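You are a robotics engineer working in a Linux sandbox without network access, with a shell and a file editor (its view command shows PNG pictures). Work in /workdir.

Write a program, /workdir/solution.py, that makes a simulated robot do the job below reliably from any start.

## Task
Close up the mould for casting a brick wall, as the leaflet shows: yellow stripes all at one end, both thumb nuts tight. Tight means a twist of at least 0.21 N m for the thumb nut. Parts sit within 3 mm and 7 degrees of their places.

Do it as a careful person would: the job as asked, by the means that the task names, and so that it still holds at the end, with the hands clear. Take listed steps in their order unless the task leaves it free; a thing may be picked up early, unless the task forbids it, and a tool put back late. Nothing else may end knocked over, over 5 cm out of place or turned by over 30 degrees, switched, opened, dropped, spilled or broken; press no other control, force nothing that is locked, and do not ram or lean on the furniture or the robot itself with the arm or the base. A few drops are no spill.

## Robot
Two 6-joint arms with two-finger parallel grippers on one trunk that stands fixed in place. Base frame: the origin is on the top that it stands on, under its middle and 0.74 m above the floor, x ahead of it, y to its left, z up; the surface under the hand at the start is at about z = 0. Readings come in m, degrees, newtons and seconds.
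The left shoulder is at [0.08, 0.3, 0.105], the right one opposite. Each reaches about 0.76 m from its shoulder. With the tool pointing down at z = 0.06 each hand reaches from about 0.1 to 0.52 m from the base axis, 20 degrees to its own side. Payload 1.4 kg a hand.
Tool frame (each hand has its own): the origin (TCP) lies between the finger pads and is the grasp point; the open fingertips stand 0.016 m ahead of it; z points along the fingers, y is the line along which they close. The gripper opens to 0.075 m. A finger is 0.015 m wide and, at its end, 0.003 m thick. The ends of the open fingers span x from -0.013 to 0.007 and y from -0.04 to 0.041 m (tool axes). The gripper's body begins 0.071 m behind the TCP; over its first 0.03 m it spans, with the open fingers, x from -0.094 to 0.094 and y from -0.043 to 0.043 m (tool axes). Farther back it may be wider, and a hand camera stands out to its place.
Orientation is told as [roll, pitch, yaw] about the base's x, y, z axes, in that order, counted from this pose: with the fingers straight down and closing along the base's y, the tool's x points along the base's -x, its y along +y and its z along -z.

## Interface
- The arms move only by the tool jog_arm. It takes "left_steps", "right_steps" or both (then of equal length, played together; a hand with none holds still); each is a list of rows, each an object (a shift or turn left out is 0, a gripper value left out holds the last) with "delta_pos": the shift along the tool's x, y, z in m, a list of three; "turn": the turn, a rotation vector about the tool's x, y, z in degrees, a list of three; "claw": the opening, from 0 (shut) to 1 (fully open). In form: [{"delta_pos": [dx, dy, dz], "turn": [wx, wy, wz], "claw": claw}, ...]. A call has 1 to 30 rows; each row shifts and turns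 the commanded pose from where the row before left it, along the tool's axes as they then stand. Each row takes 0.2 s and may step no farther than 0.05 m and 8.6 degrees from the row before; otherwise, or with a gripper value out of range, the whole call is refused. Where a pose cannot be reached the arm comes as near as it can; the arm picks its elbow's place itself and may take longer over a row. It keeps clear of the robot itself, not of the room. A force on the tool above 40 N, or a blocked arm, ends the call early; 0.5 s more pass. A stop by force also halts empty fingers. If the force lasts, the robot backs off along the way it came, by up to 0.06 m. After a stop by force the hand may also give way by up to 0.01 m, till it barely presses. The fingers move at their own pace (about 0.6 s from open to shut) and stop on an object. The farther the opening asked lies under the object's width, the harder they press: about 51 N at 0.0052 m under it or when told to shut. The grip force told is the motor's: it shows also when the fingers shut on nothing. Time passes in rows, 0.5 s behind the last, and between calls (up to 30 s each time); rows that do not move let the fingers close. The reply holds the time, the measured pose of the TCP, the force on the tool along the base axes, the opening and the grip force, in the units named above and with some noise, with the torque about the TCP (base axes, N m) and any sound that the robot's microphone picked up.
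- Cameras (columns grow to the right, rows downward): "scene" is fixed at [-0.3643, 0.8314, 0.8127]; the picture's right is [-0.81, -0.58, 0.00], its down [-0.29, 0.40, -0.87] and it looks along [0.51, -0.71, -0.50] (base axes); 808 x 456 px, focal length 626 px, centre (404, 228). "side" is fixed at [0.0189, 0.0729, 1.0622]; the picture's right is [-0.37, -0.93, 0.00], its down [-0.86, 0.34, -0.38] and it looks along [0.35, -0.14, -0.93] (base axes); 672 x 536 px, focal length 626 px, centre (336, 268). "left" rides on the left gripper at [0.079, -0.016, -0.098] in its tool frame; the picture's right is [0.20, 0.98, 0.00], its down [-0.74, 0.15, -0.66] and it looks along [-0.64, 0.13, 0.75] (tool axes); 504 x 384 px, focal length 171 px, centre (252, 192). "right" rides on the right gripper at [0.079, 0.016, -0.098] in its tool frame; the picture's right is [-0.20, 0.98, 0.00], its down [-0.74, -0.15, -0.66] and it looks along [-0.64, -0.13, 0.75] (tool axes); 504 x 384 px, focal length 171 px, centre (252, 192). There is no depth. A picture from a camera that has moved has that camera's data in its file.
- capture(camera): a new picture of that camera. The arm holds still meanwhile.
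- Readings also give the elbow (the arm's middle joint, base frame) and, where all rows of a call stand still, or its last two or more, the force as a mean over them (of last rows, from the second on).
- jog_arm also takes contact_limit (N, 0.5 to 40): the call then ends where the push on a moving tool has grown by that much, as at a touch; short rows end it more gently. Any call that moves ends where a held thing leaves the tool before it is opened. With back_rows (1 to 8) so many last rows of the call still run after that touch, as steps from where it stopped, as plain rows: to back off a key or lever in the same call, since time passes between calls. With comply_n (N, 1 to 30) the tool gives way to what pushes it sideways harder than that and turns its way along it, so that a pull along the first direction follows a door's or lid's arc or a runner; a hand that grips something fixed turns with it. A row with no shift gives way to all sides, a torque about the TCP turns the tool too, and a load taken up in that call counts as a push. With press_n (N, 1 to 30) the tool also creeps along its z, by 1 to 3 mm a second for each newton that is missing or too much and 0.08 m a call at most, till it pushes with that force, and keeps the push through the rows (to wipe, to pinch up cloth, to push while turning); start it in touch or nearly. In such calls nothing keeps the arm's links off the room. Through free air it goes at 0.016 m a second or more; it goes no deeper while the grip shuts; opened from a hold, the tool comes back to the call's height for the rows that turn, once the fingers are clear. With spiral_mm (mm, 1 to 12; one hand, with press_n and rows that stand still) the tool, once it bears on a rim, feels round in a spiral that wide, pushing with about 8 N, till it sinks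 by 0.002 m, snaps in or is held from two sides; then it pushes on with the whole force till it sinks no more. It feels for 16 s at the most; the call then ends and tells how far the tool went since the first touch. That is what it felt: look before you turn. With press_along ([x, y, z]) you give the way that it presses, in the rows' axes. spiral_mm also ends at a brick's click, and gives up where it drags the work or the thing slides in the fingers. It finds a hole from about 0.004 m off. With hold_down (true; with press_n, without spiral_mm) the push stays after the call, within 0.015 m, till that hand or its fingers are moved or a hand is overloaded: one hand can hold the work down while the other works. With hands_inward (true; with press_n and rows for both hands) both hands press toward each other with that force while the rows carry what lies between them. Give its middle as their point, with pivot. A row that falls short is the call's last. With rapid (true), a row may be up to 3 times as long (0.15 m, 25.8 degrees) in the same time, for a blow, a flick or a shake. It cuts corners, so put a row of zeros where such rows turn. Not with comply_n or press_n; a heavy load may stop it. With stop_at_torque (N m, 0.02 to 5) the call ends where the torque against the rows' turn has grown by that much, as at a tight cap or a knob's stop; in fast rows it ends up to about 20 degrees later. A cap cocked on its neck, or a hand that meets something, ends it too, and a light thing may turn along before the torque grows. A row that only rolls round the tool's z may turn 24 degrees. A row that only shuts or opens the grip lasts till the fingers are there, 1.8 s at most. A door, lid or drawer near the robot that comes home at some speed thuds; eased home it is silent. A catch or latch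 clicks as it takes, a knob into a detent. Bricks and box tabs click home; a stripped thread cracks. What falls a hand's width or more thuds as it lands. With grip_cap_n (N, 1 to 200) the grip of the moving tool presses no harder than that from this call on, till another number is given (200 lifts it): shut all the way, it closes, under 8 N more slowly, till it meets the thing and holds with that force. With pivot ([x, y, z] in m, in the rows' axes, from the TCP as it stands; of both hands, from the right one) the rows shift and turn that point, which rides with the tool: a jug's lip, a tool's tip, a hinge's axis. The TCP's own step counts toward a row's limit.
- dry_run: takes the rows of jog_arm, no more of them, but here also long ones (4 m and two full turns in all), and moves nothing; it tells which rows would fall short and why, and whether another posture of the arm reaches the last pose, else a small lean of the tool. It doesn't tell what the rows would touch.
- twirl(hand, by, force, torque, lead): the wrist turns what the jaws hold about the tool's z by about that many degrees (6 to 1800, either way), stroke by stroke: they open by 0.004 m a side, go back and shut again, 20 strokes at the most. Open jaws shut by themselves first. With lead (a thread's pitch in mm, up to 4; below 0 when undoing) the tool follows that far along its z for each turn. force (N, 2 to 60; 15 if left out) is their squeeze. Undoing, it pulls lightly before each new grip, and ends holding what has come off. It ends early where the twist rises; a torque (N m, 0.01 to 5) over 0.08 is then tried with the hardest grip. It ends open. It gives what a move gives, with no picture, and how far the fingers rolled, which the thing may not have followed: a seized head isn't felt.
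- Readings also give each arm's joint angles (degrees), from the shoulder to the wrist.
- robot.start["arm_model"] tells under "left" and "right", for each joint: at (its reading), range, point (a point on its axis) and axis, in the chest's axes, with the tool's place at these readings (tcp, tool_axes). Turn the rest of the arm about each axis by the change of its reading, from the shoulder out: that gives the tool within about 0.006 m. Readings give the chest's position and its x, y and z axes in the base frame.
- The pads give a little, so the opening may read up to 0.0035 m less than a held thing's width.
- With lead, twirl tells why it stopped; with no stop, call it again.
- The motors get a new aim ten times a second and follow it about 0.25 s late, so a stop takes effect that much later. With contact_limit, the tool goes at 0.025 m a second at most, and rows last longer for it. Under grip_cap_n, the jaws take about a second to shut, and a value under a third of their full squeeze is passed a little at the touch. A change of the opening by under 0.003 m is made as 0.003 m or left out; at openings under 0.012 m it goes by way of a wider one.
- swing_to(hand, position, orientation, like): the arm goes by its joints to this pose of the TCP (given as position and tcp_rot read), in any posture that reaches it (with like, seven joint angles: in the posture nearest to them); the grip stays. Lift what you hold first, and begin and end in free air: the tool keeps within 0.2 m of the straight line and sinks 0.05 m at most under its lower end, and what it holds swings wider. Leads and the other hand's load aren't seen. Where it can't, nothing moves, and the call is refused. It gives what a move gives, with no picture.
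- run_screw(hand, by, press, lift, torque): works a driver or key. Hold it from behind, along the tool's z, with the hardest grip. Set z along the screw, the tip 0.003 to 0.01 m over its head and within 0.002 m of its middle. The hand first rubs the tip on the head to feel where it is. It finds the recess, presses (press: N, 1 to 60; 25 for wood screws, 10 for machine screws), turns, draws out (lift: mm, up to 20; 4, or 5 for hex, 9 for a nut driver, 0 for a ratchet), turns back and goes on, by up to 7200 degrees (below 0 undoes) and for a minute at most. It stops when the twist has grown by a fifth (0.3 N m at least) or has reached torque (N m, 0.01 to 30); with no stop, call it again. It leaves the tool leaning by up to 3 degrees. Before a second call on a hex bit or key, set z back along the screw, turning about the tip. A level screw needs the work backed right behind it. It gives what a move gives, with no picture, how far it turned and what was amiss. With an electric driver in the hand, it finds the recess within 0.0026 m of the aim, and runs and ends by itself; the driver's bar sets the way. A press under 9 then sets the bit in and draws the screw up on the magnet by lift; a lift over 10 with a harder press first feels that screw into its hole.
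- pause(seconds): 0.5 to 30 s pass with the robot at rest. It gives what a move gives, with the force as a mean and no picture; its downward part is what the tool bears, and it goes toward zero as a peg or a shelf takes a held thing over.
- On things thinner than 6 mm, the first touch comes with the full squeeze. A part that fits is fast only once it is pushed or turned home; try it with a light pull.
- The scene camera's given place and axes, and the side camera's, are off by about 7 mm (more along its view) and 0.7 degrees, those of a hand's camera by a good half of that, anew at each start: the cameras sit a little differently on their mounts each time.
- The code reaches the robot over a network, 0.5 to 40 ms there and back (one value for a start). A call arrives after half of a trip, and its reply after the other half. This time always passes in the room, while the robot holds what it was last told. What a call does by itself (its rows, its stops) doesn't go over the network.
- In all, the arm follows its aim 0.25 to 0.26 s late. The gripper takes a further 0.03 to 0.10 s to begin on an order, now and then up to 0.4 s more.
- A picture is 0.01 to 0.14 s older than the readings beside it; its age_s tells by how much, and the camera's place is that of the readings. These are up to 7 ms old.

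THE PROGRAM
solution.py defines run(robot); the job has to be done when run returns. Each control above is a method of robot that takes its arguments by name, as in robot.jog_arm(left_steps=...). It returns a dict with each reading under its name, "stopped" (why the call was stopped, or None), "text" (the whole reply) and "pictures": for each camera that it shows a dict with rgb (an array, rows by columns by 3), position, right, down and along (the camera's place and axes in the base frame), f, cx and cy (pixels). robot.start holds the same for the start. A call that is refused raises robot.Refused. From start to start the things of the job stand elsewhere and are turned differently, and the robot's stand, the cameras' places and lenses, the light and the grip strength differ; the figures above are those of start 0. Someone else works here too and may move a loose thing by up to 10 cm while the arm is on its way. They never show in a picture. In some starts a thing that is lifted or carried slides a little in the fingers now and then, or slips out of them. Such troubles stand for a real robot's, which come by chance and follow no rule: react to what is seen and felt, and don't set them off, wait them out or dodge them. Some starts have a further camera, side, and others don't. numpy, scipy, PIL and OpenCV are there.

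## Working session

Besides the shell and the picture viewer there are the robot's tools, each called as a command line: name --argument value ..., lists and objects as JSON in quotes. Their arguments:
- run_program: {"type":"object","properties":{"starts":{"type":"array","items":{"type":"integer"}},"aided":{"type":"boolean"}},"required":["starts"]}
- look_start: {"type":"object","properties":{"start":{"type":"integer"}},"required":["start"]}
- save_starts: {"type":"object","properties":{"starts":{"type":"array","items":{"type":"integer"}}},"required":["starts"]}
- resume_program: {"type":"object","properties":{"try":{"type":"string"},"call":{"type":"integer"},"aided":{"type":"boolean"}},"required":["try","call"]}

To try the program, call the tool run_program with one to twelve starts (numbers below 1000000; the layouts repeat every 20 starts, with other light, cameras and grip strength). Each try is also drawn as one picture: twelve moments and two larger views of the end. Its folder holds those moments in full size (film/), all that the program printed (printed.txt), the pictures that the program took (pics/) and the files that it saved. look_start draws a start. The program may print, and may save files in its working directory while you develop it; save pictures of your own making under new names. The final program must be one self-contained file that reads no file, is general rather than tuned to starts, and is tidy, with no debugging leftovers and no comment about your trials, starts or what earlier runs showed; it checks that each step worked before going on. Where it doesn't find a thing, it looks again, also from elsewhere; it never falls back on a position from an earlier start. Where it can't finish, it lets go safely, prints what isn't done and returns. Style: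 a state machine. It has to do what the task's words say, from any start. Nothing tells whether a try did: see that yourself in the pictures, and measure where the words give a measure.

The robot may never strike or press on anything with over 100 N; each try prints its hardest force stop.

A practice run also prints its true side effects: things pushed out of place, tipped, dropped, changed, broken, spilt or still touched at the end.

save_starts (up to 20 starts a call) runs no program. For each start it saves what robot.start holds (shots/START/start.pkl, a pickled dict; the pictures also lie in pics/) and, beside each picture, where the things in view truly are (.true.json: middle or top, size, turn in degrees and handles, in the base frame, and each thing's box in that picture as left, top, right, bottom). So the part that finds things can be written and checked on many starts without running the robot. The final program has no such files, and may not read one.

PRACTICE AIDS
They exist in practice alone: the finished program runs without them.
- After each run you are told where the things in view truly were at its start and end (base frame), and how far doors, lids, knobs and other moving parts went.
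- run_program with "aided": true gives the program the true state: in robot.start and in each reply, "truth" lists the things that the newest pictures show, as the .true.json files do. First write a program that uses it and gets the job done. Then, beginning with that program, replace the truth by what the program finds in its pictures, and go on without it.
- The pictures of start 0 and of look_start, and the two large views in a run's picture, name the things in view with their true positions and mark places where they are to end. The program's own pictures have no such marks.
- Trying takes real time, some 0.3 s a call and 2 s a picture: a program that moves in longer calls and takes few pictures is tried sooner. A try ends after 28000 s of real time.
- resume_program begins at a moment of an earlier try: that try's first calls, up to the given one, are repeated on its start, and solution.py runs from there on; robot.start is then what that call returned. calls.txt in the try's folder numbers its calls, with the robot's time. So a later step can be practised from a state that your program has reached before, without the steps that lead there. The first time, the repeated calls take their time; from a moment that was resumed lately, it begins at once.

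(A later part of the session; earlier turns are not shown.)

```bash
cd /workdir && cat src/j_*.py
```

```text
from i_moves import *


# ---------------------------------------------------------------------------
# The job as a state machine: each state does one thing and returns the next.
# ---------------------------------------------------------------------------

JUST_GRIPPED = np.r_[2 * MM, 0.5 * MM, 0.01 * MM, 1e-4, 1e-4, 0.5 * DEG]
IN_HAND = np.r_[0.4 * MM, 0.3 * MM, 0.3 * MM, 0.2 * DEG, 0.3 * DEG, 0.2 * DEG]
NUDGED = np.r_[MM, MM, 1e-5, 1e-4, 1e-4, 0.35 * DEG]
ON_STUD = np.r_[0.3 * MM, 0.3 * MM, 0.5 * MM, 1e-4, 1e-4, 1e-4]
SOFT_GRIP, FULL_GRIP = 18, 200
TIGHT, SNUG = 0.21, 0.3
MOST_TROUBLES = 8


class Job:
    def __init__(self, robot):
        self.robot = robot
        self.place = Workplace(robot)
        self.seats = leaflet_seats()
        self.seat, self.arm = self.seats[0], self.place.right
        self.move = self.stroke = self.last_seen = None
        self.turning = None

    @property
    def stack(self):
        return self.place.of_kind(BASE) + [seat.part for seat in self.seats if seat.part]

    @property
    def loose(self):
        return [thing for thing in self.place.besides(*self.stack) if thing.kind in KINDS]

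    def seat_pose(self, seat):
        return self.place.of_kind(seat.on)[0].pose @ seat.place

    def offset(self, thing, seat=None):
        """Where a thing is in its seat's frame."""
        return step_of(inverse(nearest_alike(thing.kind, self.seat_pose(seat or self.seat), thing.pose)) @ thing.pose)

    def go(self, tool):
        if not any(self.place.travel(self.arm, self.arm.joints_at(tool)) for _ in range(2)):
            raise Trouble(f"the {self.arm.side} arm found no free way")

    def back_away(self):
        """Draw the hand back out of what is round it, as far as the arm reaches."""
        arm = self.arm
        goals = backed_off(arm.pose, np.array([[1], [0.7], [0.4]]) * BACK_OFF)
        goals = goals[arm.room(arm.joints_at(goals)) > 0]
        if len(goals):
            arm.slide(goals[0], 0.008)

    def lose(self, *things):
        self.place.things = self.place.besides(*things)
        self.last_seen = things[0].middle

    def see_stack(self, view, others):
        """Follow small shifts of what has been built so far."""
        firm = [thing for thing in self.stack if thing.kind is not NUT]
        nuts, before = [thing for thing in self.stack if thing.kind is NUT], firm[0].pose
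        found, expected = fit([view], firm, others + nuts, before, NUDGED)
        for nut in nuts:
            nut.pose = firm[0].pose @ inverse(before) @ nut.pose
        if expected > 60 and found < 0.5:
            raise Trouble("the mould is not where it was")
        return found

    # Finding out where things are.

    def calibrate(self):
        place = self.place
        place.find_mat()
        place.calibrate(place.right, 16)
        place.calibrate(place.left, 11)
        return self.identify

    def identify(self):
        place = self.place
        views, place.views = place.views, []
        leaflet = find_leaflet(views, [])
        if leaflet:
            place.things.append(leaflet)
            place.unknown = [ANY_PART]
        for kind in SEARCH_ORDER:
            place.identify(kind, views)
        place.things += [Thing(RESTS, shift(z=-PLATE.rest) @ plate.pose) for plate in place.of_kind(PLATE)]
        place.unknown = [] if leaflet else [ANY_LEAFLET]
        print("missing", [kind.name for kind in place.missing()])  # dbg
        return self.choose

    def search(self):
        """Look for what is missing: round where it was last seen, then all over the table."""
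        place = self.place
        rounds = [(arm, 10, WORK_SPAN) for arm in place.arms[::-1]]
        if self.last_seen is not None:
            rounds[:0] = [(place.nearer_arm(self.last_seen), count, span_round(self.last_seen, reach))
                          for count, reach in ((5, 0.12), (7, 0.24))]
        self.last_seen = None
        for arm, count, span in rounds:
            views = place.survey(arm, count, span)
            for kind in place.missing():
                place.identify(kind, views, span)
            print("  searched", span.ravel() * 1000, [kind.name for kind in place.missing()], [(t.kind.name, round(tilt_of(t.pose) / DEG), truth(self, t)) for t in place.things[-1:]])  # dbg
            if not set(place.missing()) & set(KINDS):
                return self.choose
        if self.seat.kind in place.missing():
            raise Trouble(f"the {self.seat.kind.name} was not found")
        return self.choose

    def choose(self):
        """Decide on the next part in the leaflet's order, and on how to bring it."""
        empty = [seat for seat in self.seats if not seat.part]
        if self.turning is None and all(seat.step > 7 for seat in empty):
            one, other = (seat for seat in self.seats if seat.kind is NUT)
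            self.turning = [(one, "run_down"), (other, "run_down"), (other, "snug"), (one, "snug"), (other, "tighten")]
        if self.turning:
            return self.reach_nut
        if not empty:
            return self.inspect
        self.seat = empty[0]
        if self.last_seen is not None or {BASE, self.seat.kind} & set(self.place.missing()):
            return self.search
        for seat in (seat for seat in empty if seat.step == empty[0].step):
            end = self.seat_pose(seat)
            for part in sorted(self.loose, key=lambda part: norm(part.middle - self.place.right.shoulder)):
                if part.kind is seat.kind:
                    self.move = Planner(self.place, part).plan(end, hover_height(seat, end))
                    print("==", seat.kind.name, self.move.arm.side, round(self.move.cost, 1), "lean", round(180 - tilt_of(self.move.grasp.pose) / DEG), "" if self.move.spot is None else "relay")  # dbg
                    if np.isfinite(self.move.cost):
                        self.seat, self.arm = seat, self.move.arm
                        return self.approach
        raise Trouble(f"no hand can bring the {self.seat.kind.name}")

    # Taking a part.

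    def approach(self):
        """Bring the open hand over the part, and see that it and its neighbours are still there."""
        place, move, arm, part = self.place, self.move, self.arm, self.move.part
        place.rest(place.other(arm))
        arm.set_fingers(move.grasp.opening(TAKING_GAP))
        self.go(backed_off(move.taking))
        view = place.look(arm)
        before, gone = part.pose, []
        for thing in self.loose:
            if norm(thing.middle - part.middle) < 0.12 + thing.kind.radius:
                trial = Thing(thing.kind, thing.pose)
                found, expected = slide_to_edges([view], trial, place.besides(thing))
                if thing is part:
                    part.pose = trial.pose
                    note(view, "approach", [part], f"{found:.2f} {merit(evidence([view], part, place.besides(part)))[0]:.2f}", (part.pose - before)[:3, 3] * 1000, truth(self, part))  # dbg
                if found < (0.7 if thing.kind.radius > 0.05 else 0.45) if thing is part else found < 0.3 and expected > 25:
                    print("  gone", thing.kind.name, round(found, 2), round(expected), truth(self, thing))  # dbg
                    gone.append(thing)
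        if gone:
            self.lose(*gone)
            raise Trouble(f"the {gone[0].kind.name} is not where it was")
        move.taking = part.pose @ inverse(before) @ move.taking
        return self.grip

    def grip(self):
        place, move, arm, part = self.place, self.move, self.arm, self.move.part
        for _ in range(2):
            touched = arm.slide(move.taking, 0.006, contact_limit=12)
            miss = norm((arm.pose - move.taking)[:3, 3])
            if touched or miss < 2.5 * MM:
                break
        print("  at grasp", step_of(inverse(move.taking) @ arm.pose) * MD, arm.force)  # dbg
        if miss < 4.5 * MM:
            arm.set_fingers(0, grip_cap_n=SOFT_GRIP if part.kind.soft else FULL_GRIP)
        if miss >= 4.5 * MM or not -4.5 * MM < arm.width - move.grasp.width < 2 * MM:
            self.lose(part)
            arm.set_fingers(move.grasp.opening(TAKING_GAP))
            raise Trouble(f"the fingers missed the {part.kind.name}")
        return self.lift

    def lift(self):
        """See how the part sits between the pads, then raise it."""
        place, move, arm, part = self.place, self.move, self.arm, self.move.part
        view = place.look(arm)
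        before = part.pose  # dbg
        frame = flat(*arm.pose[:2, 3], yaw_of(arm.pose @ turn(2, np.pi / 2)) + np.pi / 2, arm.pose[2, 3])
        local = inverse(frame) @ part.pose
        wanted = inverse(frame) @ arm.pose @ inverse(move.grasp.pose)
        twist = wrap(step_of(wanted @ inverse(nearest_alike(part.kind, local, wanted)))[5])
        middle = carry(local, [part.kind.middle])[0]
        squash = np.diag([1, min((arm.width + 0.3 * MM) / move.grasp.width, 1) if part.kind.soft else 1, 1, 1])
        part.pose = frame @ flat(middle[0], 0, twist) @ shift(*-middle[:2]) @ local @ squash
        found, _ = fit([view], [part], place.things, frame, JUST_GRIPPED)
        gripped = inverse(arm.pose) @ part.pose @ inverse(squash)
        arm.held = Hold(part.kind, gripped, gripped, squash, arm.width)
        note(view, "grip", [part], f"{found:.2f} w{arm.width * 1000:.1f} tw{twist / DEG:.1f}", (part.pose - before)[:2, 3] * 1000, arm.held.pose[:3, 3] * 1000)  # dbg
        place.things.remove(part)
        self.back_away()
        return self.carry if move.spot is None else self.put_down

    # Bringing it to its seat.

    def aim_for(self, height):
        """The tool's pose that holds the load upright at a height over its seat."""
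        arm, seat = self.arm, self.seat
        end = nearest_alike(seat.kind, self.seat_pose(seat), self.move.leaving @ arm.held.pose)
        return shift(z=height) @ end @ inverse(arm.held.pose)

    def see_load(self, view):
        arm, held = self.arm, self.arm.held
        load = Thing(held.kind, arm.pose @ held.gripped @ held.squash)
        found, _ = fit([view], [load], self.place.things, arm.pose, IN_HAND)
        held.pose = inverse(arm.pose) @ load.pose @ inverse(held.squash)
        return found

    def sight(self):
        """Look at the load over its seat."""
        arm = self.arm
        view = self.place.look(arm)
        before = self.stack[0].pose  # dbg
        found = self.see_load(view)
        seen = self.see_stack(view, [arm.load])
        change = step_of(arm.held.pose @ inverse(arm.held.gripped))  # dbg
        note(view, "sight", [arm.load, *self.stack], f"{seen:.2f} {found:.2f}", (self.stack[0].pose - before)[:2, 3] * 1000, change * MD, self.offset(arm.load) * MD, truth(self, arm.load))  # dbg

    def carry(self):
        self.go(self.aim_for(hover_height(self.seat, self.seat_pose(self.seat))))
        return self.align

    def align(self):
        arm, seat = self.arm, self.seat
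        self.sight()
        for _ in range(2):
            arm.slide(self.aim_for(seat.depth + 3 * MM), 0.004)
            self.sight()
            offset = self.offset(arm.load)
            if norm(offset[:2]) + abs(offset[5]) * seat.kind.size[0] / 2 < 0.7 * MM:
                break
        return self.engage

    def engage(self):
        """Lower the load into the mouth of its guide, feeling for it if it bears on the rim."""
        arm, seat = self.arm, self.seat
        arm.slide(self.aim_for(seat.depth - 4 * MM), 0.002, pressing=True)
        print("  first", self.offset(arm.load) * MD, arm.force)  # dbg
        if self.offset(arm.load)[2] > seat.depth - 1.5 * MM:
            arm.play([arm.aim] * 3, press_n=5, spiral_mm=4, press_along=list(-arm.pose[2, :3]))
            print("  spiral", self.offset(arm.load) * MD, arm.force)  # dbg
        if self.offset(arm.load)[2] > seat.depth - 1.5 * MM:
            self.sight()  # dbg
            raise Trouble(f"the {seat.kind.name} did not go in")
        return self.sink

    def sink(self):
        arm, seat = self.arm, self.seat
        for _ in range(8):
            before = self.offset(arm.load)[2]
            if before < seat.thread + 0.5 * MM:
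                break
            arm.slide(self.aim_for(max(before - 6 * MM, seat.thread - 1.5 * MM)), 0.002, pressing=True)
            print("  down", self.offset(arm.load) * MD, arm.force)  # dbg
            if before - self.offset(arm.load)[2] < 2 * MM:
                break
        self.sight()  # dbg
        return self.release

    def let_go(self, pose):
        arm, part = self.arm, self.move.part
        arm.slide(arm.pose)
        arm.held, part.pose = None, pose
        arm.set_fingers(self.move.grasp.opening(LEAVING_GAP))
        self.place.things.append(part)
        self.back_away()

    def release(self):
        arm, part, seat = self.arm, self.move.part, self.seat
        self.let_go(nearest_alike(seat.kind, self.seat_pose(seat) @ shift(z=seat.thread), arm.load.pose))
        view = self.place.look(arm)
        self.see_stack(view, [part])
        part.pose = nearest_alike(seat.kind, self.seat_pose(seat) @ shift(z=seat.thread), part.pose)
        found, _ = fit([view], [part], self.stack, part.pose, NUDGED)
        note(view, "released", [part, *self.stack], f"{found:.2f}", self.offset(part) * MD, truth(self, part))  # dbg
        if found < 0.4 or norm(self.offset(part)[:2]) > 2.5 * MM:
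            self.lose(part)
            raise Trouble(f"the {seat.kind.name} does not sit in its place")
        seat.part = part
        return self.choose

    def put_down(self):
        """Set the load down on the table, to take it afresh."""
        arm, move = self.arm, self.move
        rest = nearest_alike(move.part.kind, move.spot, move.leaving @ arm.held.pose)
        self.go(backed_off(rest @ inverse(arm.held.pose)))
        self.see_load(self.place.look(arm))
        for height in (6 * MM, -1.5 * MM):
            arm.slide(shift(z=height) @ rest @ inverse(arm.held.pose), 0.004)
        self.let_go(shift(*(arm.load.pose - rest)[:2, 3]) @ rest)
        return self.choose

    # Turning the thumb nuts.

    def see_nut(self):
        """How far the nut is above its seat."""
        seat, nut = self.seat, self.seat.part
        view = self.place.look(self.arm)
        stack = self.stack
        seen = self.see_stack(view, [])
        nut.pose = self.seat_pose(seat) @ shift(z=self.offset(nut)[2])
        found, _ = fit([view], [nut], stack, nut.pose, ON_STUD)
        note(view, "nut", [nut, *stack], f"{seen:.2f} {found:.2f}", self.offset(nut)[:3] * 1000, truth(self, nut))  # dbg
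        if found < 0.5:
            raise Trouble("the thumb nut is not on its stud")
        return self.offset(nut)[2]

    def hand_at_nut(self, angle):
        return self.seat.part.pose @ turn(2, -angle) @ self.stroke.start

    def reach_nut(self):
        place = self.place
        self.seat, task = self.turning[0]
        self.seat.part.pose = self.seat_pose(self.seat) @ shift(z=self.offset(self.seat.part)[2])
        self.stroke = longest_stroke(place, self.seat.part)
        if not self.stroke:
            raise Trouble("no hand can turn the thumb nut")
        self.arm = arm = self.stroke.arm
        print("==", task, arm.side, round(self.stroke.sweep / DEG), "lean", round(180 - tilt_of(self.stroke.start) / DEG))  # dbg
        place.rest(place.other(arm))
        arm.set_fingers(NUT_OPENING)
        self.go(backed_off(self.hand_at_nut(0)))
        self.see_nut()
        arm.slide(self.hand_at_nut(0), 0.008)
        return getattr(self, task)

    def grip_nut(self):
        arm = self.arm
        arm.slide(self.hand_at_nut(0), 0.005)
        arm.set_fingers(0, grip_cap_n=FULL_GRIP)
        if not 0.025 < arm.width < 0.032:
            raise Trouble("the fingers missed the thumb nut")

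    def loose_nut(self, angle):
        """Open the fingers after a stroke of up to this angle, and note how far the nut has come."""
        arm, nut = self.arm, self.seat.part
        turned = wrap(yaw_of(self.hand_at_nut(angle / 2)) - yaw_of(arm.pose)) + angle / 2
        print("  turn", round(angle / DEG), round(turned / DEG), (arm.pose - self.hand_at_nut(turned))[:3, 3] * 1000, arm.force)  # dbg
        arm.slide(arm.pose)
        arm.set_fingers(NUT_OPENING)
        nut.pose = shift(z=-PITCH * turned / (2 * np.pi)) @ nut.pose
        return turned

    def turn_nut(self, angle, pace):
        """One stroke and the way back. True if the nut's resistance ended it."""
        arm = self.arm
        self.grip_nut()
        angles = angle * eased(int(angle / pace) + 2)
        poses = shift(z=-PITCH * angles / (2 * np.pi)) @ self.hand_at_nut(angles)
        stopped = arm.play(arm.told_pose(poses), rapid=pace > 8 * DEG, stop_at_torque=SNUG)
        turned = self.loose_nut(angle)
        arm.play(arm.told_pose(self.hand_at_nut(turned * (1 - eased(int(abs(turned) / (20 * DEG)) + 2)))), rapid=True)
        return bool(stopped)

    def leave_nut(self):
        self.back_away()
        self.turning.pop(0)
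        return self.choose

    def run_down(self):
        """Screw the nut down to just over its collar, so that it does not tip the plate."""
        for _ in range(int(3 * THREAD / PITCH * np.pi / self.stroke.sweep) + 3):
            height = self.see_nut()
            angle = min((height - 0.3 * MM) / PITCH * 2 * np.pi, self.stroke.sweep)
            if angle < 60 * DEG or self.turn_nut(angle, 14 * DEG) and height < 2 * MM:
                return self.leave_nut
        raise Trouble("the thumb nut does not go down")

    def snug(self):
        for _ in range(int(4 * np.pi / self.stroke.sweep) + 2):
            self.see_nut()
            if self.turn_nut(self.stroke.sweep, 5 * DEG):
                return self.tighten
        raise Trouble("the thumb nut does not come to bear")

    def tighten(self):
        """Wind the nut on in small steps, measuring the twist at rest, till it is well over what counts as tight."""
        arm, twist = self.arm, 0
        if self.see_nut() > 2.5 * MM:
            return self.snug
        self.grip_nut()
        log = []  # dbg
        for angle in np.arange(2.5 * DEG, min(self.stroke.sweep, 75 * DEG), 2.5 * DEG):
            stopped = arm.play([arm.told_pose(self.hand_at_nut(angle))] * 2, pressing=True)
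            twist = max(twist, arm.torque[2])
            log.append("%.2f" % arm.torque[2])  # dbg
            if stopped or twist > 2.3 * TIGHT or norm((arm.pose - self.hand_at_nut(angle))[:2, 3]) > 5 * MM:
                break
        print("  prove", *log)  # dbg
        self.loose_nut(angle)
        if twist < 1.7 * TIGHT:
            self.turning[0] = self.seat, "snug"
            raise Trouble("the thumb nut is not tight yet")
        return self.leave_nut

    # Ending, and going on after a trouble.

    def inspect(self):
        """Look the finished mould over; a part that has come off is fetched again."""
        place, middle = self.place, self.stack[0].middle
        self.arm = place.nearer_arm(middle)
        views = place.survey(self.arm, 3, span_round(middle, 0.09))
        for seat in self.seats:
            trial = Thing(seat.kind, seat.part.pose)
            found, expected = fit(views, [trial], place.besides(seat.part), trial.pose, NUDGED)
            print("  inspect", seat.kind.name, round(found, 2), round(expected), self.offset(trial, seat) * MD)  # dbg
            if seat.step == 8 and expected > 20 and found < 0.4:
                self.lose(seat.part)
                self.seat, seat.part = seat, None
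                raise Trouble(f"the {seat.kind.name} has come out")
        return self.park

    def park(self):
        for arm in self.place.arms:
            self.place.rest(arm)
        print("The mould is closed up.")

    def recover(self):
        """Get the hand clear; a load is tried again."""
        arm = self.arm
        if arm.held:
            arm.slide(shift(z=8 * MM) @ arm.pose, 0.003)
            return self.align
        if self.turning:
            arm.set_fingers(NUT_OPENING)
        self.back_away()
        return self.choose

    def work(self, state):
        while state:
            checkpoint(self, state)  # dbg
            try:
                state = state()
            except Trouble as trouble:
                print(f"Trouble: {trouble}.")
                if isinstance(trouble, Dropped):
                    self.lose(self.arm.load)
                    self.arm.held = None
                self.seat.troubles += 1
                state = self.recover if self.seat.troubles < 4 else None


def run(robot):
    job = Job(robot)
    job.work(job.calibrate)
```

```bash
cd /workdir && cat dev/wrap.py dev/ck.py build.py dev/lg.sh dev/n.py; ls dev runs | tr '\n' ' '; df -h /workdir | tail -1; free -m; nproc
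```

```text
import pickle, time, traceback, os, sys, io, glob, builtins
np.set_printoptions(suppress=True,linewidth=200,precision=1,floatmode='fixed',sign='-')
MD=np.array([1000]*3+[1/DEG]*3)
RESUME=None; STOP=None; START=None; SHOW=0
LOG=open('log.txt','w',buffering=1) if os.path.basename(os.getcwd())!='dev' else sys.stdout
def print(*a,**k): builtins.print(*a,file=LOG,**k)
class Spy:
    def __init__(s, robot):
        s.robot=robot; s.start=robot.start; s.Refused=robot.Refused; s.n=0; s.t=0; s.truths=[]
    def __getattr__(s,name):
        f=getattr(s.robot,name)
        def call(**k):
            prev=s.__dict__.get('last'); r=f(**k); s.n+=1
            if name!='capture': s.last=r
            if 'out of reach' in r['text'] and prev:
                sd='left' if 'left_steps' in k else 'right'; P=read_pose(prev,sd); J=[]
                for row in k[sd+'_steps']: P=P@motion(np.r_[row['delta_pos'],np.array(row['turn'])*DEG]); J.append(joints_for(sd,P)/DEG)
                print('   [reach]',s.n,[l for l in r['text'].split('\n') if 'out of reach' in l][0][50:400],np.round(J)[:,3].astype(int),np.round(J)[:,4].astype(int))
            0; s.t=r.get('time_s',s.t)
            if name=='capture':
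                p=r['pictures'][k['camera']]; os.makedirs('im',exist_ok=True); p['path']=os.path.abspath(f'im/{s.n}.png')
                if r.get('truth'): s.truths.append((s.n,[{k:t.get(k) for k in('name','centre','yaw','tilt','foot_top_z')} for t in r['truth'] if t['name'] in NAMES]))
            if r.get('stopped'): print('   [stop]',s.n,name,r['stopped'])
            for l in r['text'].split('\n'):
                if l and not l.startswith(('left_','right_','chest','time_s','stopped','left joints','right joints','the right tool went','the left tool went')) and name!='capture' and l[:12] not in s.__dict__.setdefault('odd',[]):
                    print('   [text]',s.n,l[:150])
                    if not any(w in l.lower() for w in('sound','heard','thud','click','crack')): s.odd.append(l[:12])
            return r
        return call
_vi=View.__init__
def _init(s,p,pose):
    _vi(s,p,pose); s.path=p.get('path')
    if s.path: cv2.imwrite(s.path,np.uint8(np.round(s.rgb)))
View.__init__=_init
def _get(s):
    d={k:v for k,v in s.__dict__.items() if k not in('rgb','logs','lines','gradient','grain','tints')}
    for k in('free','robot'): d[k]=cv2.imencode('.png',d[k])[1]
    return d
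def _set(s,d):
    s.__dict__.update(d); s.rgb=cv2.imread(s.path)
    for k in('free','robot'): s.__dict__[k]=cv2.imdecode(d[k],0)
View.__getstate__=_get; View.__setstate__=_set
ALLK={k.name:k for k in globals().values() if isinstance(k,Kind)}
class Pk(pickle.Pickler):
    def persistent_id(s,o):
        if isinstance(o,Spy): return 'robot'
        if isinstance(o,Kind): return o.name
        if isinstance(o,type) and globals().get(o.__name__) is o and o.__name__[0].isupper() and o is not Rotation: return 'c:'+o.__name__
        if isinstance(o,dict) and 'pictures' in o: return pickle.dumps({k:v for k,v in o.items() if k not in('pictures','truth','text')})
        if isinstance(o,dict) and 'rgb' in o and 'cx' in o: return pickle.dumps(dict(o,rgb=None))
class Up(pickle.Unpickler):
    robot=None
    def persistent_load(s,i):
        if isinstance(i,bytes): i=pickle.loads(i); return dict(i,rgb=np.zeros((384,504,3),np.uint8)) if 'rgb' in i else i
        return s.robot if i=='robot' else globals()[i[2:]] if i[:2]=='c:' else ALLK[i]
def save(o,name):
    with open(name,'wb') as f: Pk(f).dump(o)
def restore(name,robot=None):
    u=Up(open(name,'rb')); u.robot=robot; return u.load()
class Done(BaseException): pass
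def checkpoint(job,state):
    os.makedirs('ck',exist_ok=True); n=job.robot.n
    save((job,state.__name__),f'ck/{n}.pkl'); print(f'[{n} {job.robot.t:.0f}s] {state.__name__}')
    if STOP and STOP(job,state.__name__): raise Done
def note(view,tag,things,*a):
    os.makedirs('nt',exist_ok=True); n=os.path.basename(view.path)[:-4]
    save((view,tag,things),f'nt/{n}.pkl'); print(' ',n,tag,*a)
NAMES={'mould clamp base':BASE,'lower mould half':LOWER,'upper mould half':UPPER,'plywood clamp plate':PLATE,'window core':WINDOW,'door core':DOOR,'round vent core':VENT,'pressure collar':COLLAR,'thumb nut':NUT,'air riser':RISER,'pouring cup':CUP}
def truth(job,thing):
    if not job.robot.truths: return ''
    o=np.round((-job.place.stand[:3,3]-[.235,.185,0])/.05)*.05*[1,1,0]+[.235,.185,0]
    L=[t for n,T in job.robot.truths[-1:] for t in T if NAMES.get(t['name']) is thing.kind]
    if not L: return '-'
    t=min(L,key=lambda t:norm(t['centre']-o-thing.middle))
    return f"T{(t['centre']-o-thing.middle)*1000} {t['tilt']}"
def run(robot):
    import warnings; warnings.simplefilter("ignore"); robot=Spy(robot); t0=time.time()
    try:
        if RESUME:
            robot.n=RESUME[1]; job,name=restore(glob.glob(f'/workdir/runs/{RESUME[0]}*/ck/{RESUME[1]}.pkl')[0],robot)
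        else: job,name=Job(robot),'calibrate'
        if START: START(job)
        else: job.work(getattr(job,name))
    except Done: pass
    except Exception: print(traceback.format_exc()); builtins.print(traceback.format_exc()[-200:])
    pickle.dump(robot.truths,open('truths.pkl','wb'))
    print('END',robot.n,'calls',robot.t,'s; real',round(time.time()-t0),'MB',__import__('resource').getrusage(0).ru_maxrss//1024,'cpu',round(time.process_time()))
import sys,glob,re,os,subprocess
_s=''
for f in sorted(glob.glob('/workdir/src/[a-z]_*.py')): _s+=re.sub(r'^from [a-z]_\w+ import \*\n','',open(f).read(),flags=re.M)+'\n'
open('/tmp/all.py','w').write(_s+open('/workdir/dev/wrap.py').read()); os.chdir('/workdir/dev')
exec(compile(open('/tmp/all.py').read(),'/tmp/all.py','exec'))
np.set_printoptions(precision=2)
def R(run): return sorted(glob.glob(f'/workdir/runs/{run}*'))[0]
def job_at(run,n): return restore(f'{R(run)}/ck/{n}.pkl')[0]
def nt(run,n): return restore(f'{R(run)}/nt/{n}.pkl')
def show(name,im): cv2.imwrite(f'/workdir/v/{name}.png',np.ascontiguousarray(im[...,::-1]))
def grid(ims,cols):
    h=max(i.shape[0] for i in ims); w=max(i.shape[1] for i in ims)
    ims=[np.pad(i,((0,h-i.shape[0]),(0,w-i.shape[1]),(0,0))) for i in ims]; ims+=[ims[0]*0]*(-len(ims)%cols)
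    return np.vstack([np.hstack(ims[i:i+cols]) for i in range(0,len(ims),cols)])
def overlay(v,things,size=400,pad=12,others=(),dots=True,label='',box=None):
    if box is None:
        c=v.project(carry(things[0].pose,things[0].kind.corners))[0]; box=np.r_[c.min(0)-pad,c.max(0)+pad]
    x0,y0,x1,y1=np.clip(box,[0,0,4,4],[500,380,504,384]).astype(int); k=size/max(x1-x0,y1-y0,1)
    im=cv2.resize(np.uint8(v.rgb[y0:y1,x0:x1]),None,fx=k,fy=k,interpolation=cv2.INTER_CUBIC)
    for i,t in enumerate(things if dots else []):
        for q in (v.project(seen_edges(v,t,[*things,*others])[0])[0]-[x0,y0]+.5)*k-.5:
            if 0<=q[0]<im.shape[1]-1 and 0<=q[1]<im.shape[0]-1: cv2.circle(im,(int(round(q[0])),int(round(q[1]))),int(k>5),(0,255,255) if i==0 else (255,0,255),-1)
    cv2.putText(im,label,(2,12),0,.45,(255,255,0),1); return im
def notes(run,ns,cols=4,**k): show('a',grid([overlay(v,T,label=f'{n} {tag}',**k) for n in ns for v,tag,T in [nt(run,n)]],cols))
def org(s): return np.r_[np.array({2:(0,-.3),3:(-.05,-.25),5:(0,-.2),6:(0,-.1),7:(-.05,0),9:(0,-.05),13:(-.1,-.1),15:(-.05,-.1),16:(-.1,0),19:(0,-.2)}.get(s%20,(0,0)))+[.235,.185],0]
import sys,glob,re
parts=[]
for f in sorted(glob.glob('/workdir/src/[a-z]_*.py')):
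    s=re.sub(r'^from [a-z]_\w+ import \*\n','',open(f).read(),flags=re.M)
    if len(sys.argv)==1: s=re.sub(r'^.*# dbg\n','',s,flags=re.M)
    parts.append(s.strip('\n'))
for f in sys.argv[1:]:
    parts.append(f if '=' in f else open(f'/workdir/dev/{f}.py').read())
open('/workdir/solution.py','w').write('\n\n\n'.join(parts)+'\n')
#!/bin/bash
# usage: lg.sh run [grep pattern]
for d in /workdir/runs/$1*; do echo "## $(basename $d)"; grep -v '^\[[0-9]* [0-9]*s\]\|^    \|^  File' $d/log.txt | sed 's/  */ /g; s/\[ /[/g; s/\b0\.0\b/0/g' | grep -E "${2:-.}" | cut -c1-${W:-170}; done
exec(open('/workdir/dev/ck.py').read())
ns=sorted(int(os.path.basename(f)[:-4]) for f in glob.glob(R(sys.argv[1])+'/nt/*.pkl'))
if len(sys.argv)>2: ns=eval(sys.argv[2])
notes(sys.argv[1],ns[-12:],pad=25,size=320)
dev: cal1.py cal2.py cal3.py cal4.py ck.py crops.py e1.py e2.py e3.py e4.py exp_base.py fing.py grid.py kin.py layouts.py lg.sh load.py m2.py mock.py n.py q.py recal.py room.py room2.py sub.py t_a.py t_cal.py t_ck.py t_find.py t_leaf.py t_mat.py t_over.py t_plan.py t_q.py t_shape.py tools.py views.py wrap.py x_nut.py x_old.py x_spiral.py x_survey.py  runs: 002_start1 003_start0 004_start0 005_start3 006_start25 006_start45 006_start5 007_start5 008_start100 008_start103 009_start100 009_start102 009_start113 010_start101 010_start103 010_start104 010_start107 010_start108 010_start109 010_start110 010_start112 010_start114 010_start116 010_start118 010_start119 011_start106 012_start106 013_start106 014_start106 015_start106 016_start101 016_start106 017_start101 017_start106 018_start101 019_start101 020_start101 021_start101 022_start101 023_start101 024_start120 024_start122 024_start123 024_start124 024_start125 024_start126 024_start127 024_start128 024_start129 024_start130 /dev/vda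        252G  4.4G   77G   6% /
               total        used        free      shared  buff/cache   available
Mem:            3984         349        3026          13         840        3635
Swap:              0           0           0
2
```

```bash
cd /workdir && python3 build.py wrap && python3 -c "import ast;ast.parse(open('solution.py').read())" && wc solution.py
```

```text
  2217  12270 104574 solution.py
```

run_program --starts '[123,125,126,127,128,129,130,131]' --aided true

```text
start 123: the program ran to its end; ended at 960 s after 626 calls; force stops 0; side effects: none; picture: runs/025_start123/film.png
truly, at the start (base frame, m): mould clamp base middle [0.25, -0.323, 0.04], turned -89.0 degrees; lower mould half middle [0.136, -0.14, 0.009], turned 169.0 degrees; window core middle [0.174, -0.35, 0.013], turned -56.0 degrees; door core middle [0.319, -0.285, 0.013], turned 174.0 degrees; window core middle [0.382, -0.199, 0.013], turned 99.0 degrees; round vent core middle [0.449, -0.41, 0.013], turned 112.0 degrees; upper mould half middle [0.338, -0.089, 0.008], turned -135.0 degrees; plywood clamp plate middle [0.38, -0.375, 0.015], turned -90.0 degrees; pressure collar middle [0.443, -0.233, 0.005], turned 173.0 degrees; pressure collar middle [0.126, -0.452, 0.005], turned 169.0 degrees; pouring cup middle [0.445, -0.616, 0.018], turned 148.0 degrees; air riser middle [0.176, -0.532, 0.019], turned 163.0 degrees; air riser middle [0.393, -0.695, 0.019], turned 111.0 degrees; thumb nut middle [0.301, -0.519, 0.008], turned -51.0 degrees; thumb nut middle [0.253, -0.599, 0.008], turned 71.0 degrees; brick chimney middle [0.425, 0.322, 0.021], turned -90.0 degrees
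truly, at the end (base frame, m): mould clamp base middle [0.25, -0.323, 0.04], turned -89.0 degrees; lower mould half middle [0.249, -0.323, 0.018], turned -89.0 degrees; window core middle [0.253, -0.287, 0.026], turned -89.0 degrees; door core middle [0.247, -0.315, 0.026], turned 91.0 degrees; window core middle [0.254, -0.343, 0.026], turned -179.0 degrees; round vent core middle [0.256, -0.366, 0.026], turned -167.0 degrees; upper mould half middle [0.25, -0.323, 0.035], turned -89.0 degrees; plywood clamp plate middle [0.25, -0.322, 0.048], turned -89.0 degrees; pressure collar middle [0.253, -0.419, 0.058], turned 69.0 degrees; pressure collar middle [0.248, -0.227, 0.058], turned -77.0 degrees; pouring cup middle [0.248, -0.265, 0.061], turned -108.0 degrees; air riser middle [0.237, -0.382, 0.062], turned 171.0 degrees; air riser middle [0.264, -0.382, 0.062], turned 167.0 degrees; thumb nut middle [0.247, -0.227, 0.07], turned -9.0 degrees; thumb nut middle [0.252, -0.419, 0.07], turned -17.0 degrees; goods shed base middle [0.296, 0.3, 0.01], turned -90.0 degrees

start 125: the program ran to its end; ended at 997 s after 644 calls; force stops 0; side effects: none; picture: runs/025_start125/film.png
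truly, at the start (base frame, m): mould clamp base middle [0.256, -0.323, 0.04], turned 86.0 degrees; lower mould half middle [0.193, -0.143, 0.009], turned 8.0 degrees; window core middle [0.401, -0.18, 0.013], turned -97.0 degrees; door core middle [0.314, -0.157, 0.013], turned -170.0 degrees; window core middle [0.161, -0.263, 0.013], turned 101.0 degrees; round vent core middle [0.35, 0.001, 0.013], turned 57.0 degrees; upper mould half middle [0.449, -0.063, 0.008], turned -86.0 degrees; plywood clamp plate middle [0.43, -0.325, 0.015], turned -90.0 degrees; pressure collar middle [0.473, -0.565, 0.005], turned 60.0 degrees; pouring cup middle [0.125, -0.543, 0.018], turned 109.0 degrees; air riser middle [0.364, -0.286, 0.019], turned 104.0 degrees; air riser middle [0.07, -0.538, 0.019], turned 32.0 degrees; thumb nut middle [0.235, -0.49, 0.008], turned 53.0 degrees; thumb nut middle [0.336, -0.515, 0.008], turned 64.0 degrees; water butt middle [0.475, 0.266, 0.015], turned -90.0 degrees; goods shed base middle [0.346, 0.35, 0.01], turned -90.0 degrees
truly, at the end (base frame, m): mould clamp base middle [0.255, -0.324, 0.04], turned 86.0 degrees; lower mould half middle [0.255, -0.324, 0.018], turned 86.0 degrees; window core middle [0.252, -0.303, 0.026], turned 175.0 degrees; door core middle [0.257, -0.332, 0.026], turned 85.0 degrees; window core middle [0.248, -0.359, 0.026], turned -5.0 degrees; round vent core middle [0.252, -0.281, 0.026], turned 102.0 degrees; upper mould half middle [0.255, -0.324, 0.035], turned 85.0 degrees; plywood clamp plate middle [0.255, -0.324, 0.048], turned 86.0 degrees; pressure collar middle [0.261, -0.228, 0.058], turned -6.0 degrees; pressure collar middle [0.247, -0.419, 0.058], turned 129.0 degrees; pouring cup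 middle [0.25, -0.382, 0.061], turned 53.0 degrees; air riser middle [0.245, -0.264, 0.062], turned -62.0 degrees; air riser middle [0.273, -0.266, 0.062], turned 10.0 degrees; thumb nut middle [0.248, -0.419, 0.07], turned 80.0 degrees; thumb nut middle [0.262, -0.228, 0.07], turned 38.0 degrees; goods shed base middle [0.346, 0.35, 0.01], turned -90.0 degrees

start 126: the program ran to its end; ended at 454 s after 419 calls; force stops 0; side effects: none; picture: runs/025_start126/film.png
truly, at the start (base frame, m): mould clamp base middle [0.293, -0.234, 0.04], turned -89.0 degrees; lower mould half middle [0.142, -0.079, 0.009], turned -74.0 degrees; window core middle [0.283, 0.003, 0.013], turned 30.0 degrees; door core middle [0.37, -0.138, 0.013], turned -11.0 degrees; window core middle [0.173, 0.033, 0.013], turned -41.0 degrees; round vent core middle [0.225, -0.223, 0.013], turned -146.0 degrees; upper mould half middle [0.435, 0.014, 0.008], turned -98.0 degrees; plywood clamp plate middle [0.43, -0.225, 0.015], turned -90.0 degrees; pressure collar middle [0.195, -0.38, 0.005], turned -16.0 degrees; pouring cup middle [0.359, -0.44, 0.018], turned -17.0 degrees; air riser middle [0.219, -0.18, 0.019], turned -175.0 degrees; air riser middle [0.346, -0.485, 0.019], turned -70.0 degrees; thumb nut middle [0.293, -0.393, 0.008], turned -113.0 degrees; thumb nut middle [0.303, -0.466, 0.008], turned -24.0 degrees; slate roof middle [0.43, 0.235, 0.026], turned -90.0 degrees; grooved timber post middle [0.31, 0.273, 0.041], turned -90.0 degrees
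truly, at the end (base frame, m): mould clamp base middle [0.293, -0.234, 0.04], turned -89.0 degrees; lower mould half middle [0.293, -0.235, 0.018], turned -89.0 degrees; window core middle [0.297, -0.254, 0.027], turned 91.0 degrees; door core middle [0.29, -0.227, 0.027], turned 91.0 degrees; window core middle [0.296, -0.199, 0.027], turned -89.0 degrees; round vent core middle [0.299, -0.278, 0.027], turned 158.0 degrees; upper mould half middle [0.294, -0.235, 0.035], turned -89.0 degrees; plywood clamp plate middle [0.293, -0.234, 0.048], turned -89.0 degrees; pressure collar middle [0.132, -0.381, 0.005], turned -165.0 degrees; pressure collar middle [0.291, -0.139, 0.058], turned 80.0 degrees; pouring cup middle [0.359, -0.44, 0.018], turned -17.0 degrees; air riser middle [0.219, -0.18, 0.019], turned -175.0 degrees; air riser middle [0.346, -0.485, 0.019], turned -70.0 degrees; thumb nut middle [0.293, -0.393, 0.008], turned -113.0 degrees; thumb nut middle [0.303, -0.466, 0.008], turned -24.0 degrees; grooved timber post middle [0.26, 0.273, 0.041], turned -90.0 degrees

start 127: the program ran to its end; ended at 193 s after 127 calls; force stops 0; side effects: none; picture: runs/025_start127/film.png
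truly, at the start (base frame, m): mould clamp base middle [0.221, -0.185, 0.04], turned 92.0 degrees; lower mould half middle [0.128, 0.08, 0.009], turned 94.0 degrees; window core middle [0.286, 0.003, 0.013], turned 47.0 degrees; door core middle [0.269, 0.132, 0.013], turned -145.0 degrees; window core middle [0.1, -0.153, 0.013], turned -130.0 degrees; round vent core middle [0.146, -0.12, 0.013], turned 55.0 degrees; upper mould half middle [0.346, 0.154, 0.008], turned 80.0 degrees; plywood clamp plate middle [0.38, -0.125, 0.015], turned -90.0 degrees; pressure collar middle [0.442, -0.279, 0.005], turned -114.0 degrees; pressure collar middle [0.319, -0.371, 0.005], turned 148.0 degrees; pouring cup middle [0.3, -0.05, 0.018], turned -20.0 degrees; air riser middle [0.499, -0.388, 0.019], turned 96.0 degrees; air riser middle [0.323, -0.246, 0.019], turned -94.0 degrees; thumb nut middle [0.214, -0.341, 0.008], turned 66.0 degrees; thumb nut middle [0.283, -0.42, 0.008], turned 77.0 degrees; slate roof middle [0.38, 0.335, 0.026], turned -90.0 degrees
truly, at the end (base frame, m): mould clamp base middle [0.221, -0.185, 0.04], turned 92.0 degrees; lower mould half middle [0.128, 0.08, 0.009], turned 94.0 degrees; window core middle [0.286, 0.003, 0.013], turned 47.0 degrees; door core middle [0.269, 0.132, 0.013], turned -145.0 degrees; window core middle [0.1, -0.153, 0.013], turned -130.0 degrees; round vent core middle [0.146, -0.12, 0.013], turned 55.0 degrees; upper mould half middle [0.346, 0.154, 0.008], turned 80.0 degrees; plywood clamp plate middle [0.38, -0.125, 0.015], turned -90.0 degrees; pressure collar middle [0.442, -0.279, 0.005], turned -114.0 degrees; pressure collar middle [0.319, -0.371, 0.005], turned 148.0 degrees; pouring cup middle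 [0.3, -0.05, 0.018], turned -20.0 degrees; air riser middle [0.499, -0.388, 0.019], turned 96.0 degrees; air riser middle [0.323, -0.246, 0.019], turned -94.0 degrees; thumb nut middle [0.214, -0.341, 0.008], turned 66.0 degrees; thumb nut middle [0.283, -0.42, 0.008], turned 77.0 degrees; slate roof middle [0.38, 0.335, 0.026], turned -90.0 degrees
 red, green, blue = np.moveaxis(self.logs - self.mat_colour, -1, 0)
                                   ~~~~~~~~~~^~~~~~~~~~~~~~~~~
TypeError: unsupported operand type(s) for -: 'float' and 'NoneType'

start 128: the program ran to its end; ended at 948 s after 785 calls; force stops 0; side effects: none; picture: runs/025_start128/film.png
truly, at the start (base frame, m): mould clamp base middle [0.232, -0.15, 0.04], turned 164.0 degrees; lower mould half middle [0.165, 0.154, 0.009], turned -22.0 degrees; window core middle [0.34, 0.084, 0.013], turned 137.0 degrees; door core middle [0.29, -0.01, 0.013], turned 75.0 degrees; window core middle [0.555, 0.13, 0.013], turned 101.0 degrees; round vent core middle [0.302, 0.152, 0.013], turned 47.0 degrees; upper mould half middle [0.441, 0.086, 0.008], turned 78.0 degrees; plywood clamp plate middle [0.43, -0.125, 0.015], turned -90.0 degrees; pressure collar middle [0.311, -0.346, 0.005], turned 168.0 degrees; pressure collar middle [0.48, -0.4, 0.005], turned 12.0 degrees; pouring cup middle [0.391, -0.283, 0.018], turned -177.0 degrees; air riser middle [0.502, -0.159, 0.019], turned -135.0 degrees; air riser middle [0.331, -0.416, 0.019], turned -32.0 degrees; thumb nut middle [0.459, -0.343, 0.008], turned 146.0 degrees; thumb nut middle [0.217, -0.351, 0.008], turned 172.0 degrees; slate roof middle [0.43, 0.335, 0.026], turned -90.0 degrees
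truly, at the end (base frame, m): mould clamp base middle [0.232, -0.149, 0.04], turned 163.0 degrees; lower mould half middle [0.232, -0.149, 0.018], turned 163.0 degrees; window core middle [0.265, -0.163, 0.026], turned -107.0 degrees; door core middle [0.241, -0.148, 0.026], turned -17.0 degrees; window core middle [0.212, -0.147, 0.026], turned 163.0 degrees; round vent core middle [0.19, -0.142, 0.026], turned 112.0 degrees; upper mould half middle [0.232, -0.149, 0.035], turned 163.0 degrees; plywood clamp plate middle [0.232, -0.149, 0.048], turned 163.0 degrees; pressure collar middle [0.323, -0.176, 0.058], turned -159.0 degrees; pouring cup middle [0.288, -0.165, 0.061], turned 163.0 degrees; air riser middle [0.171, -0.145, 0.062], turned -107.0 degrees; air riser middle [0.179, -0.118, 0.062], turned -36.0 degrees; thumb nut middle [0.14, -0.121, 0.07], turned 130.0 degrees; thumb nut middle [0.324, -0.177, 0.07], turned -123.0 degrees; grooved timber post middle [0.26, 0.325, 0.041], turned -90.0 degrees; grooved timber post middle [0.26, 0.373, 0.041], turned -90.0 degrees

start 129: the program ran to its end; ended at 1301 s after 854 calls; force stops 0; side effects: none; picture: runs/025_start129/film.png
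truly, at the start (base frame, m): mould clamp base middle [0.24, -0.11, 0.04], turned -159.0 degrees; lower mould half middle [0.173, 0.079, 0.009], turned -13.0 degrees; window core middle [0.452, -0.032, 0.013], turned -114.0 degrees; door core middle [0.349, 0.064, 0.013], turned 42.0 degrees; window core middle [0.299, 0.018, 0.013], turned -160.0 degrees; round vent core middle [0.331, -0.25, 0.013], turned -125.0 degrees; upper mould half middle [0.425, 0.084, 0.008], turned -96.0 degrees; plywood clamp plate middle [0.431, -0.175, 0.015], turned -90.0 degrees; pressure collar middle [0.205, -0.254, 0.005], turned -126.0 degrees; pressure collar middle [0.479, -0.318, 0.005], turned 72.0 degrees; pouring cup middle [0.462, -0.452, 0.011], turned 105.0 degrees; air riser middle [0.168, -0.306, 0.019], turned -134.0 degrees; air riser middle [0.368, -0.468, 0.019], turned 70.0 degrees; thumb nut middle [0.504, -0.415, 0.008], turned 124.0 degrees; thumb nut middle [0.363, -0.4, 0.008], turned 103.0 degrees; slate roof middle [0.431, 0.285, 0.026], turned -90.0 degrees
truly, at the end (base frame, m): mould clamp base middle [0.24, -0.11, 0.04], turned -159.0 degrees; lower mould half middle [0.24, -0.11, 0.018], turned -159.0 degrees; window core middle [0.222, -0.121, 0.026], turned -159.0 degrees; door core middle [0.246, -0.104, 0.026], turned 21.0 degrees; window core middle [0.275, -0.101, 0.026], turned -69.0 degrees; round vent core middle [0.202, -0.131, 0.026], turned -84.0 degrees; upper mould half middle [0.239, -0.11, 0.035], turned -159.0 degrees; plywood clamp plate middle [0.24, -0.11, 0.048], turned -159.0 degrees; pressure collar middle [0.33, -0.077, 0.058], turned -116.0 degrees; pressure collar middle [0.15, -0.143, 0.058], turned -178.0 degrees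; pouring cup middle [0.294, -0.089, 0.061], turned 158.0 degrees; air riser middle [0.179, -0.118, 0.062], turned 65.0 degrees; air riser middle [0.188, -0.144, 0.062], turned -3.0 degrees; thumb nut middle [0.15, -0.144, 0.07], turned 90.0 degrees; thumb nut middle [0.33, -0.077, 0.07], turned 99.0 degrees; mould leaflet middle [0.62, -0.083, 0.133], turned -86.0 degrees

start 130: the program ran to its end; ended at 588 s after 429 calls; force stops 0; side effects: none; picture: runs/025_start130/film.png
truly, at the start (base frame, m): mould clamp base middle [0.235, -0.131, 0.04], turned -32.0 degrees; lower mould half middle [0.265, 0.148, 0.009], turned -169.0 degrees; window core middle [0.486, -0.039, 0.013], turned -46.0 degrees; door core middle [0.163, -0.007, 0.013], turned -97.0 degrees; window core middle [0.222, 0.049, 0.013], turned -119.0 degrees; round vent core middle [0.334, 0.216, 0.013], turned 94.0 degrees; upper mould half middle [0.451, 0.159, 0.008], turned -87.0 degrees; plywood clamp plate middle [0.43, -0.125, 0.015], turned -90.0 degrees; pressure collar middle [0.481, -0.347, 0.005], turned -35.0 degrees; pressure collar middle [0.329, -0.297, 0.005], turned -33.0 degrees; pouring cup middle [0.253, -0.35, 0.018], turned -99.0 degrees; air riser middle [0.181, -0.402, 0.019], turned 41.0 degrees; air riser middle [0.223, -0.429, 0.019], turned 56.0 degrees; thumb nut middle [0.265, -0.296, 0.008], turned -140.0 degrees; thumb nut middle [0.312, -0.36, 0.008], turned 86.0 degrees; slate roof middle [0.43, 0.335, 0.026], turned -90.0 degrees
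truly, at the end (base frame, m): mould clamp base middle [0.235, -0.131, 0.04], turned -32.0 degrees; lower mould half middle [0.235, -0.131, 0.018], turned -32.0 degrees; window core middle [0.254, -0.138, 0.027], turned -122.0 degrees; door core middle [0.226, -0.13, 0.027], turned 148.0 degrees; window core middle [0.207, -0.109, 0.027], turned 148.0 degrees; round vent core middle [0.274, -0.149, 0.027], turned -147.0 degrees; upper mould half middle [0.387, 0.035, 0.02], turned -62.0 degrees; plywood clamp plate middle [0.431, -0.128, 0.015], turned -90.0 degrees; pressure collar middle [0.481, -0.347, 0.005], turned -35.0 degrees; pressure collar middle [0.329, -0.297, 0.005], turned -33.0 degrees; pouring cup middle [0.253, -0.35, 0.018], turned -99.0 degrees; air riser middle [0.181, -0.402, 0.019], turned 41.0 degrees; air riser middle [0.223, -0.429, 0.019], turned 56.0 degrees; thumb nut middle [0.265, -0.296, 0.008], turned -140.0 degrees; thumb nut middle [0.312, -0.36, 0.008], turned 86.0 degrees; grooved timber post middle [0.26, 0.325, 0.041], turned -90.0 degrees

start 131: the program ran to its end; ended at 198 s after 108 calls; force stops 0; side effects: none; picture: runs/025_start131/film.png
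truly, at the start (base frame, m): mould clamp base middle [0.219, -0.069, 0.04], turned 178.0 degrees; lower mould half middle [0.279, 0.124, 0.009], turned -90.0 degrees; window core middle [0.452, 0.016, 0.013], turned -30.0 degrees; door core middle [0.314, 0.014, 0.013], turned -146.0 degrees; window core middle [0.495, -0.108, 0.013], turned 20.0 degrees; round vent core middle [0.221, 0.011, 0.013], turned 22.0 degrees; upper mould half middle [0.427, 0.159, 0.008], turned 166.0 degrees; plywood clamp plate middle [0.43, -0.125, 0.015], turned -90.0 degrees; pressure collar middle [0.228, -0.147, 0.005], turned 163.0 degrees; pressure collar middle [0.277, -0.308, 0.005], turned 74.0 degrees; pouring cup middle [0.344, -0.208, 0.018], turned -115.0 degrees; air riser middle [0.48, -0.298, 0.019], turned -86.0 degrees; air riser middle [0.296, -0.403, 0.019], turned -104.0 degrees; thumb nut middle [0.243, -0.21, 0.008], turned 126.0 degrees; thumb nut middle [0.177, -0.344, 0.008], turned 154.0 degrees; slate roof middle [0.43, 0.335, 0.026], turned -90.0 degrees
truly, at the end (base frame, m): mould clamp base middle [0.219, -0.069, 0.04], turned 178.0 degrees; lower mould half middle [0.279, 0.124, 0.009], turned -90.0 degrees; window core middle [0.452, 0.016, 0.013], turned -30.0 degrees; door core middle [0.314, 0.014, 0.013], turned -146.0 degrees; window core middle [0.495, -0.108, 0.013], turned 20.0 degrees; round vent core middle [0.221, 0.011, 0.013], turned 22.0 degrees; upper mould half middle [0.427, 0.159, 0.008], turned 166.0 degrees; plywood clamp plate middle [0.43, -0.125, 0.015], turned -90.0 degrees; pressure collar middle [0.228, -0.147, 0.005], turned 163.0 degrees; pressure collar middle [0.277, -0.308, 0.005], turned 74.0 degrees; pouring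 cup middle [0.344, -0.208, 0.018], turned -115.0 degrees; air riser middle [0.48, -0.298, 0.019], turned -86.0 degrees; air riser middle [0.296, -0.403, 0.019], turned -104.0 degrees; thumb nut middle [0.243, -0.21, 0.008], turned 126.0 degrees; thumb nut middle [0.177, -0.344, 0.008], turned 154.0 degrees; grooved timber post middle [0.26, 0.325, 0.041], turned -90.0 degrees
```

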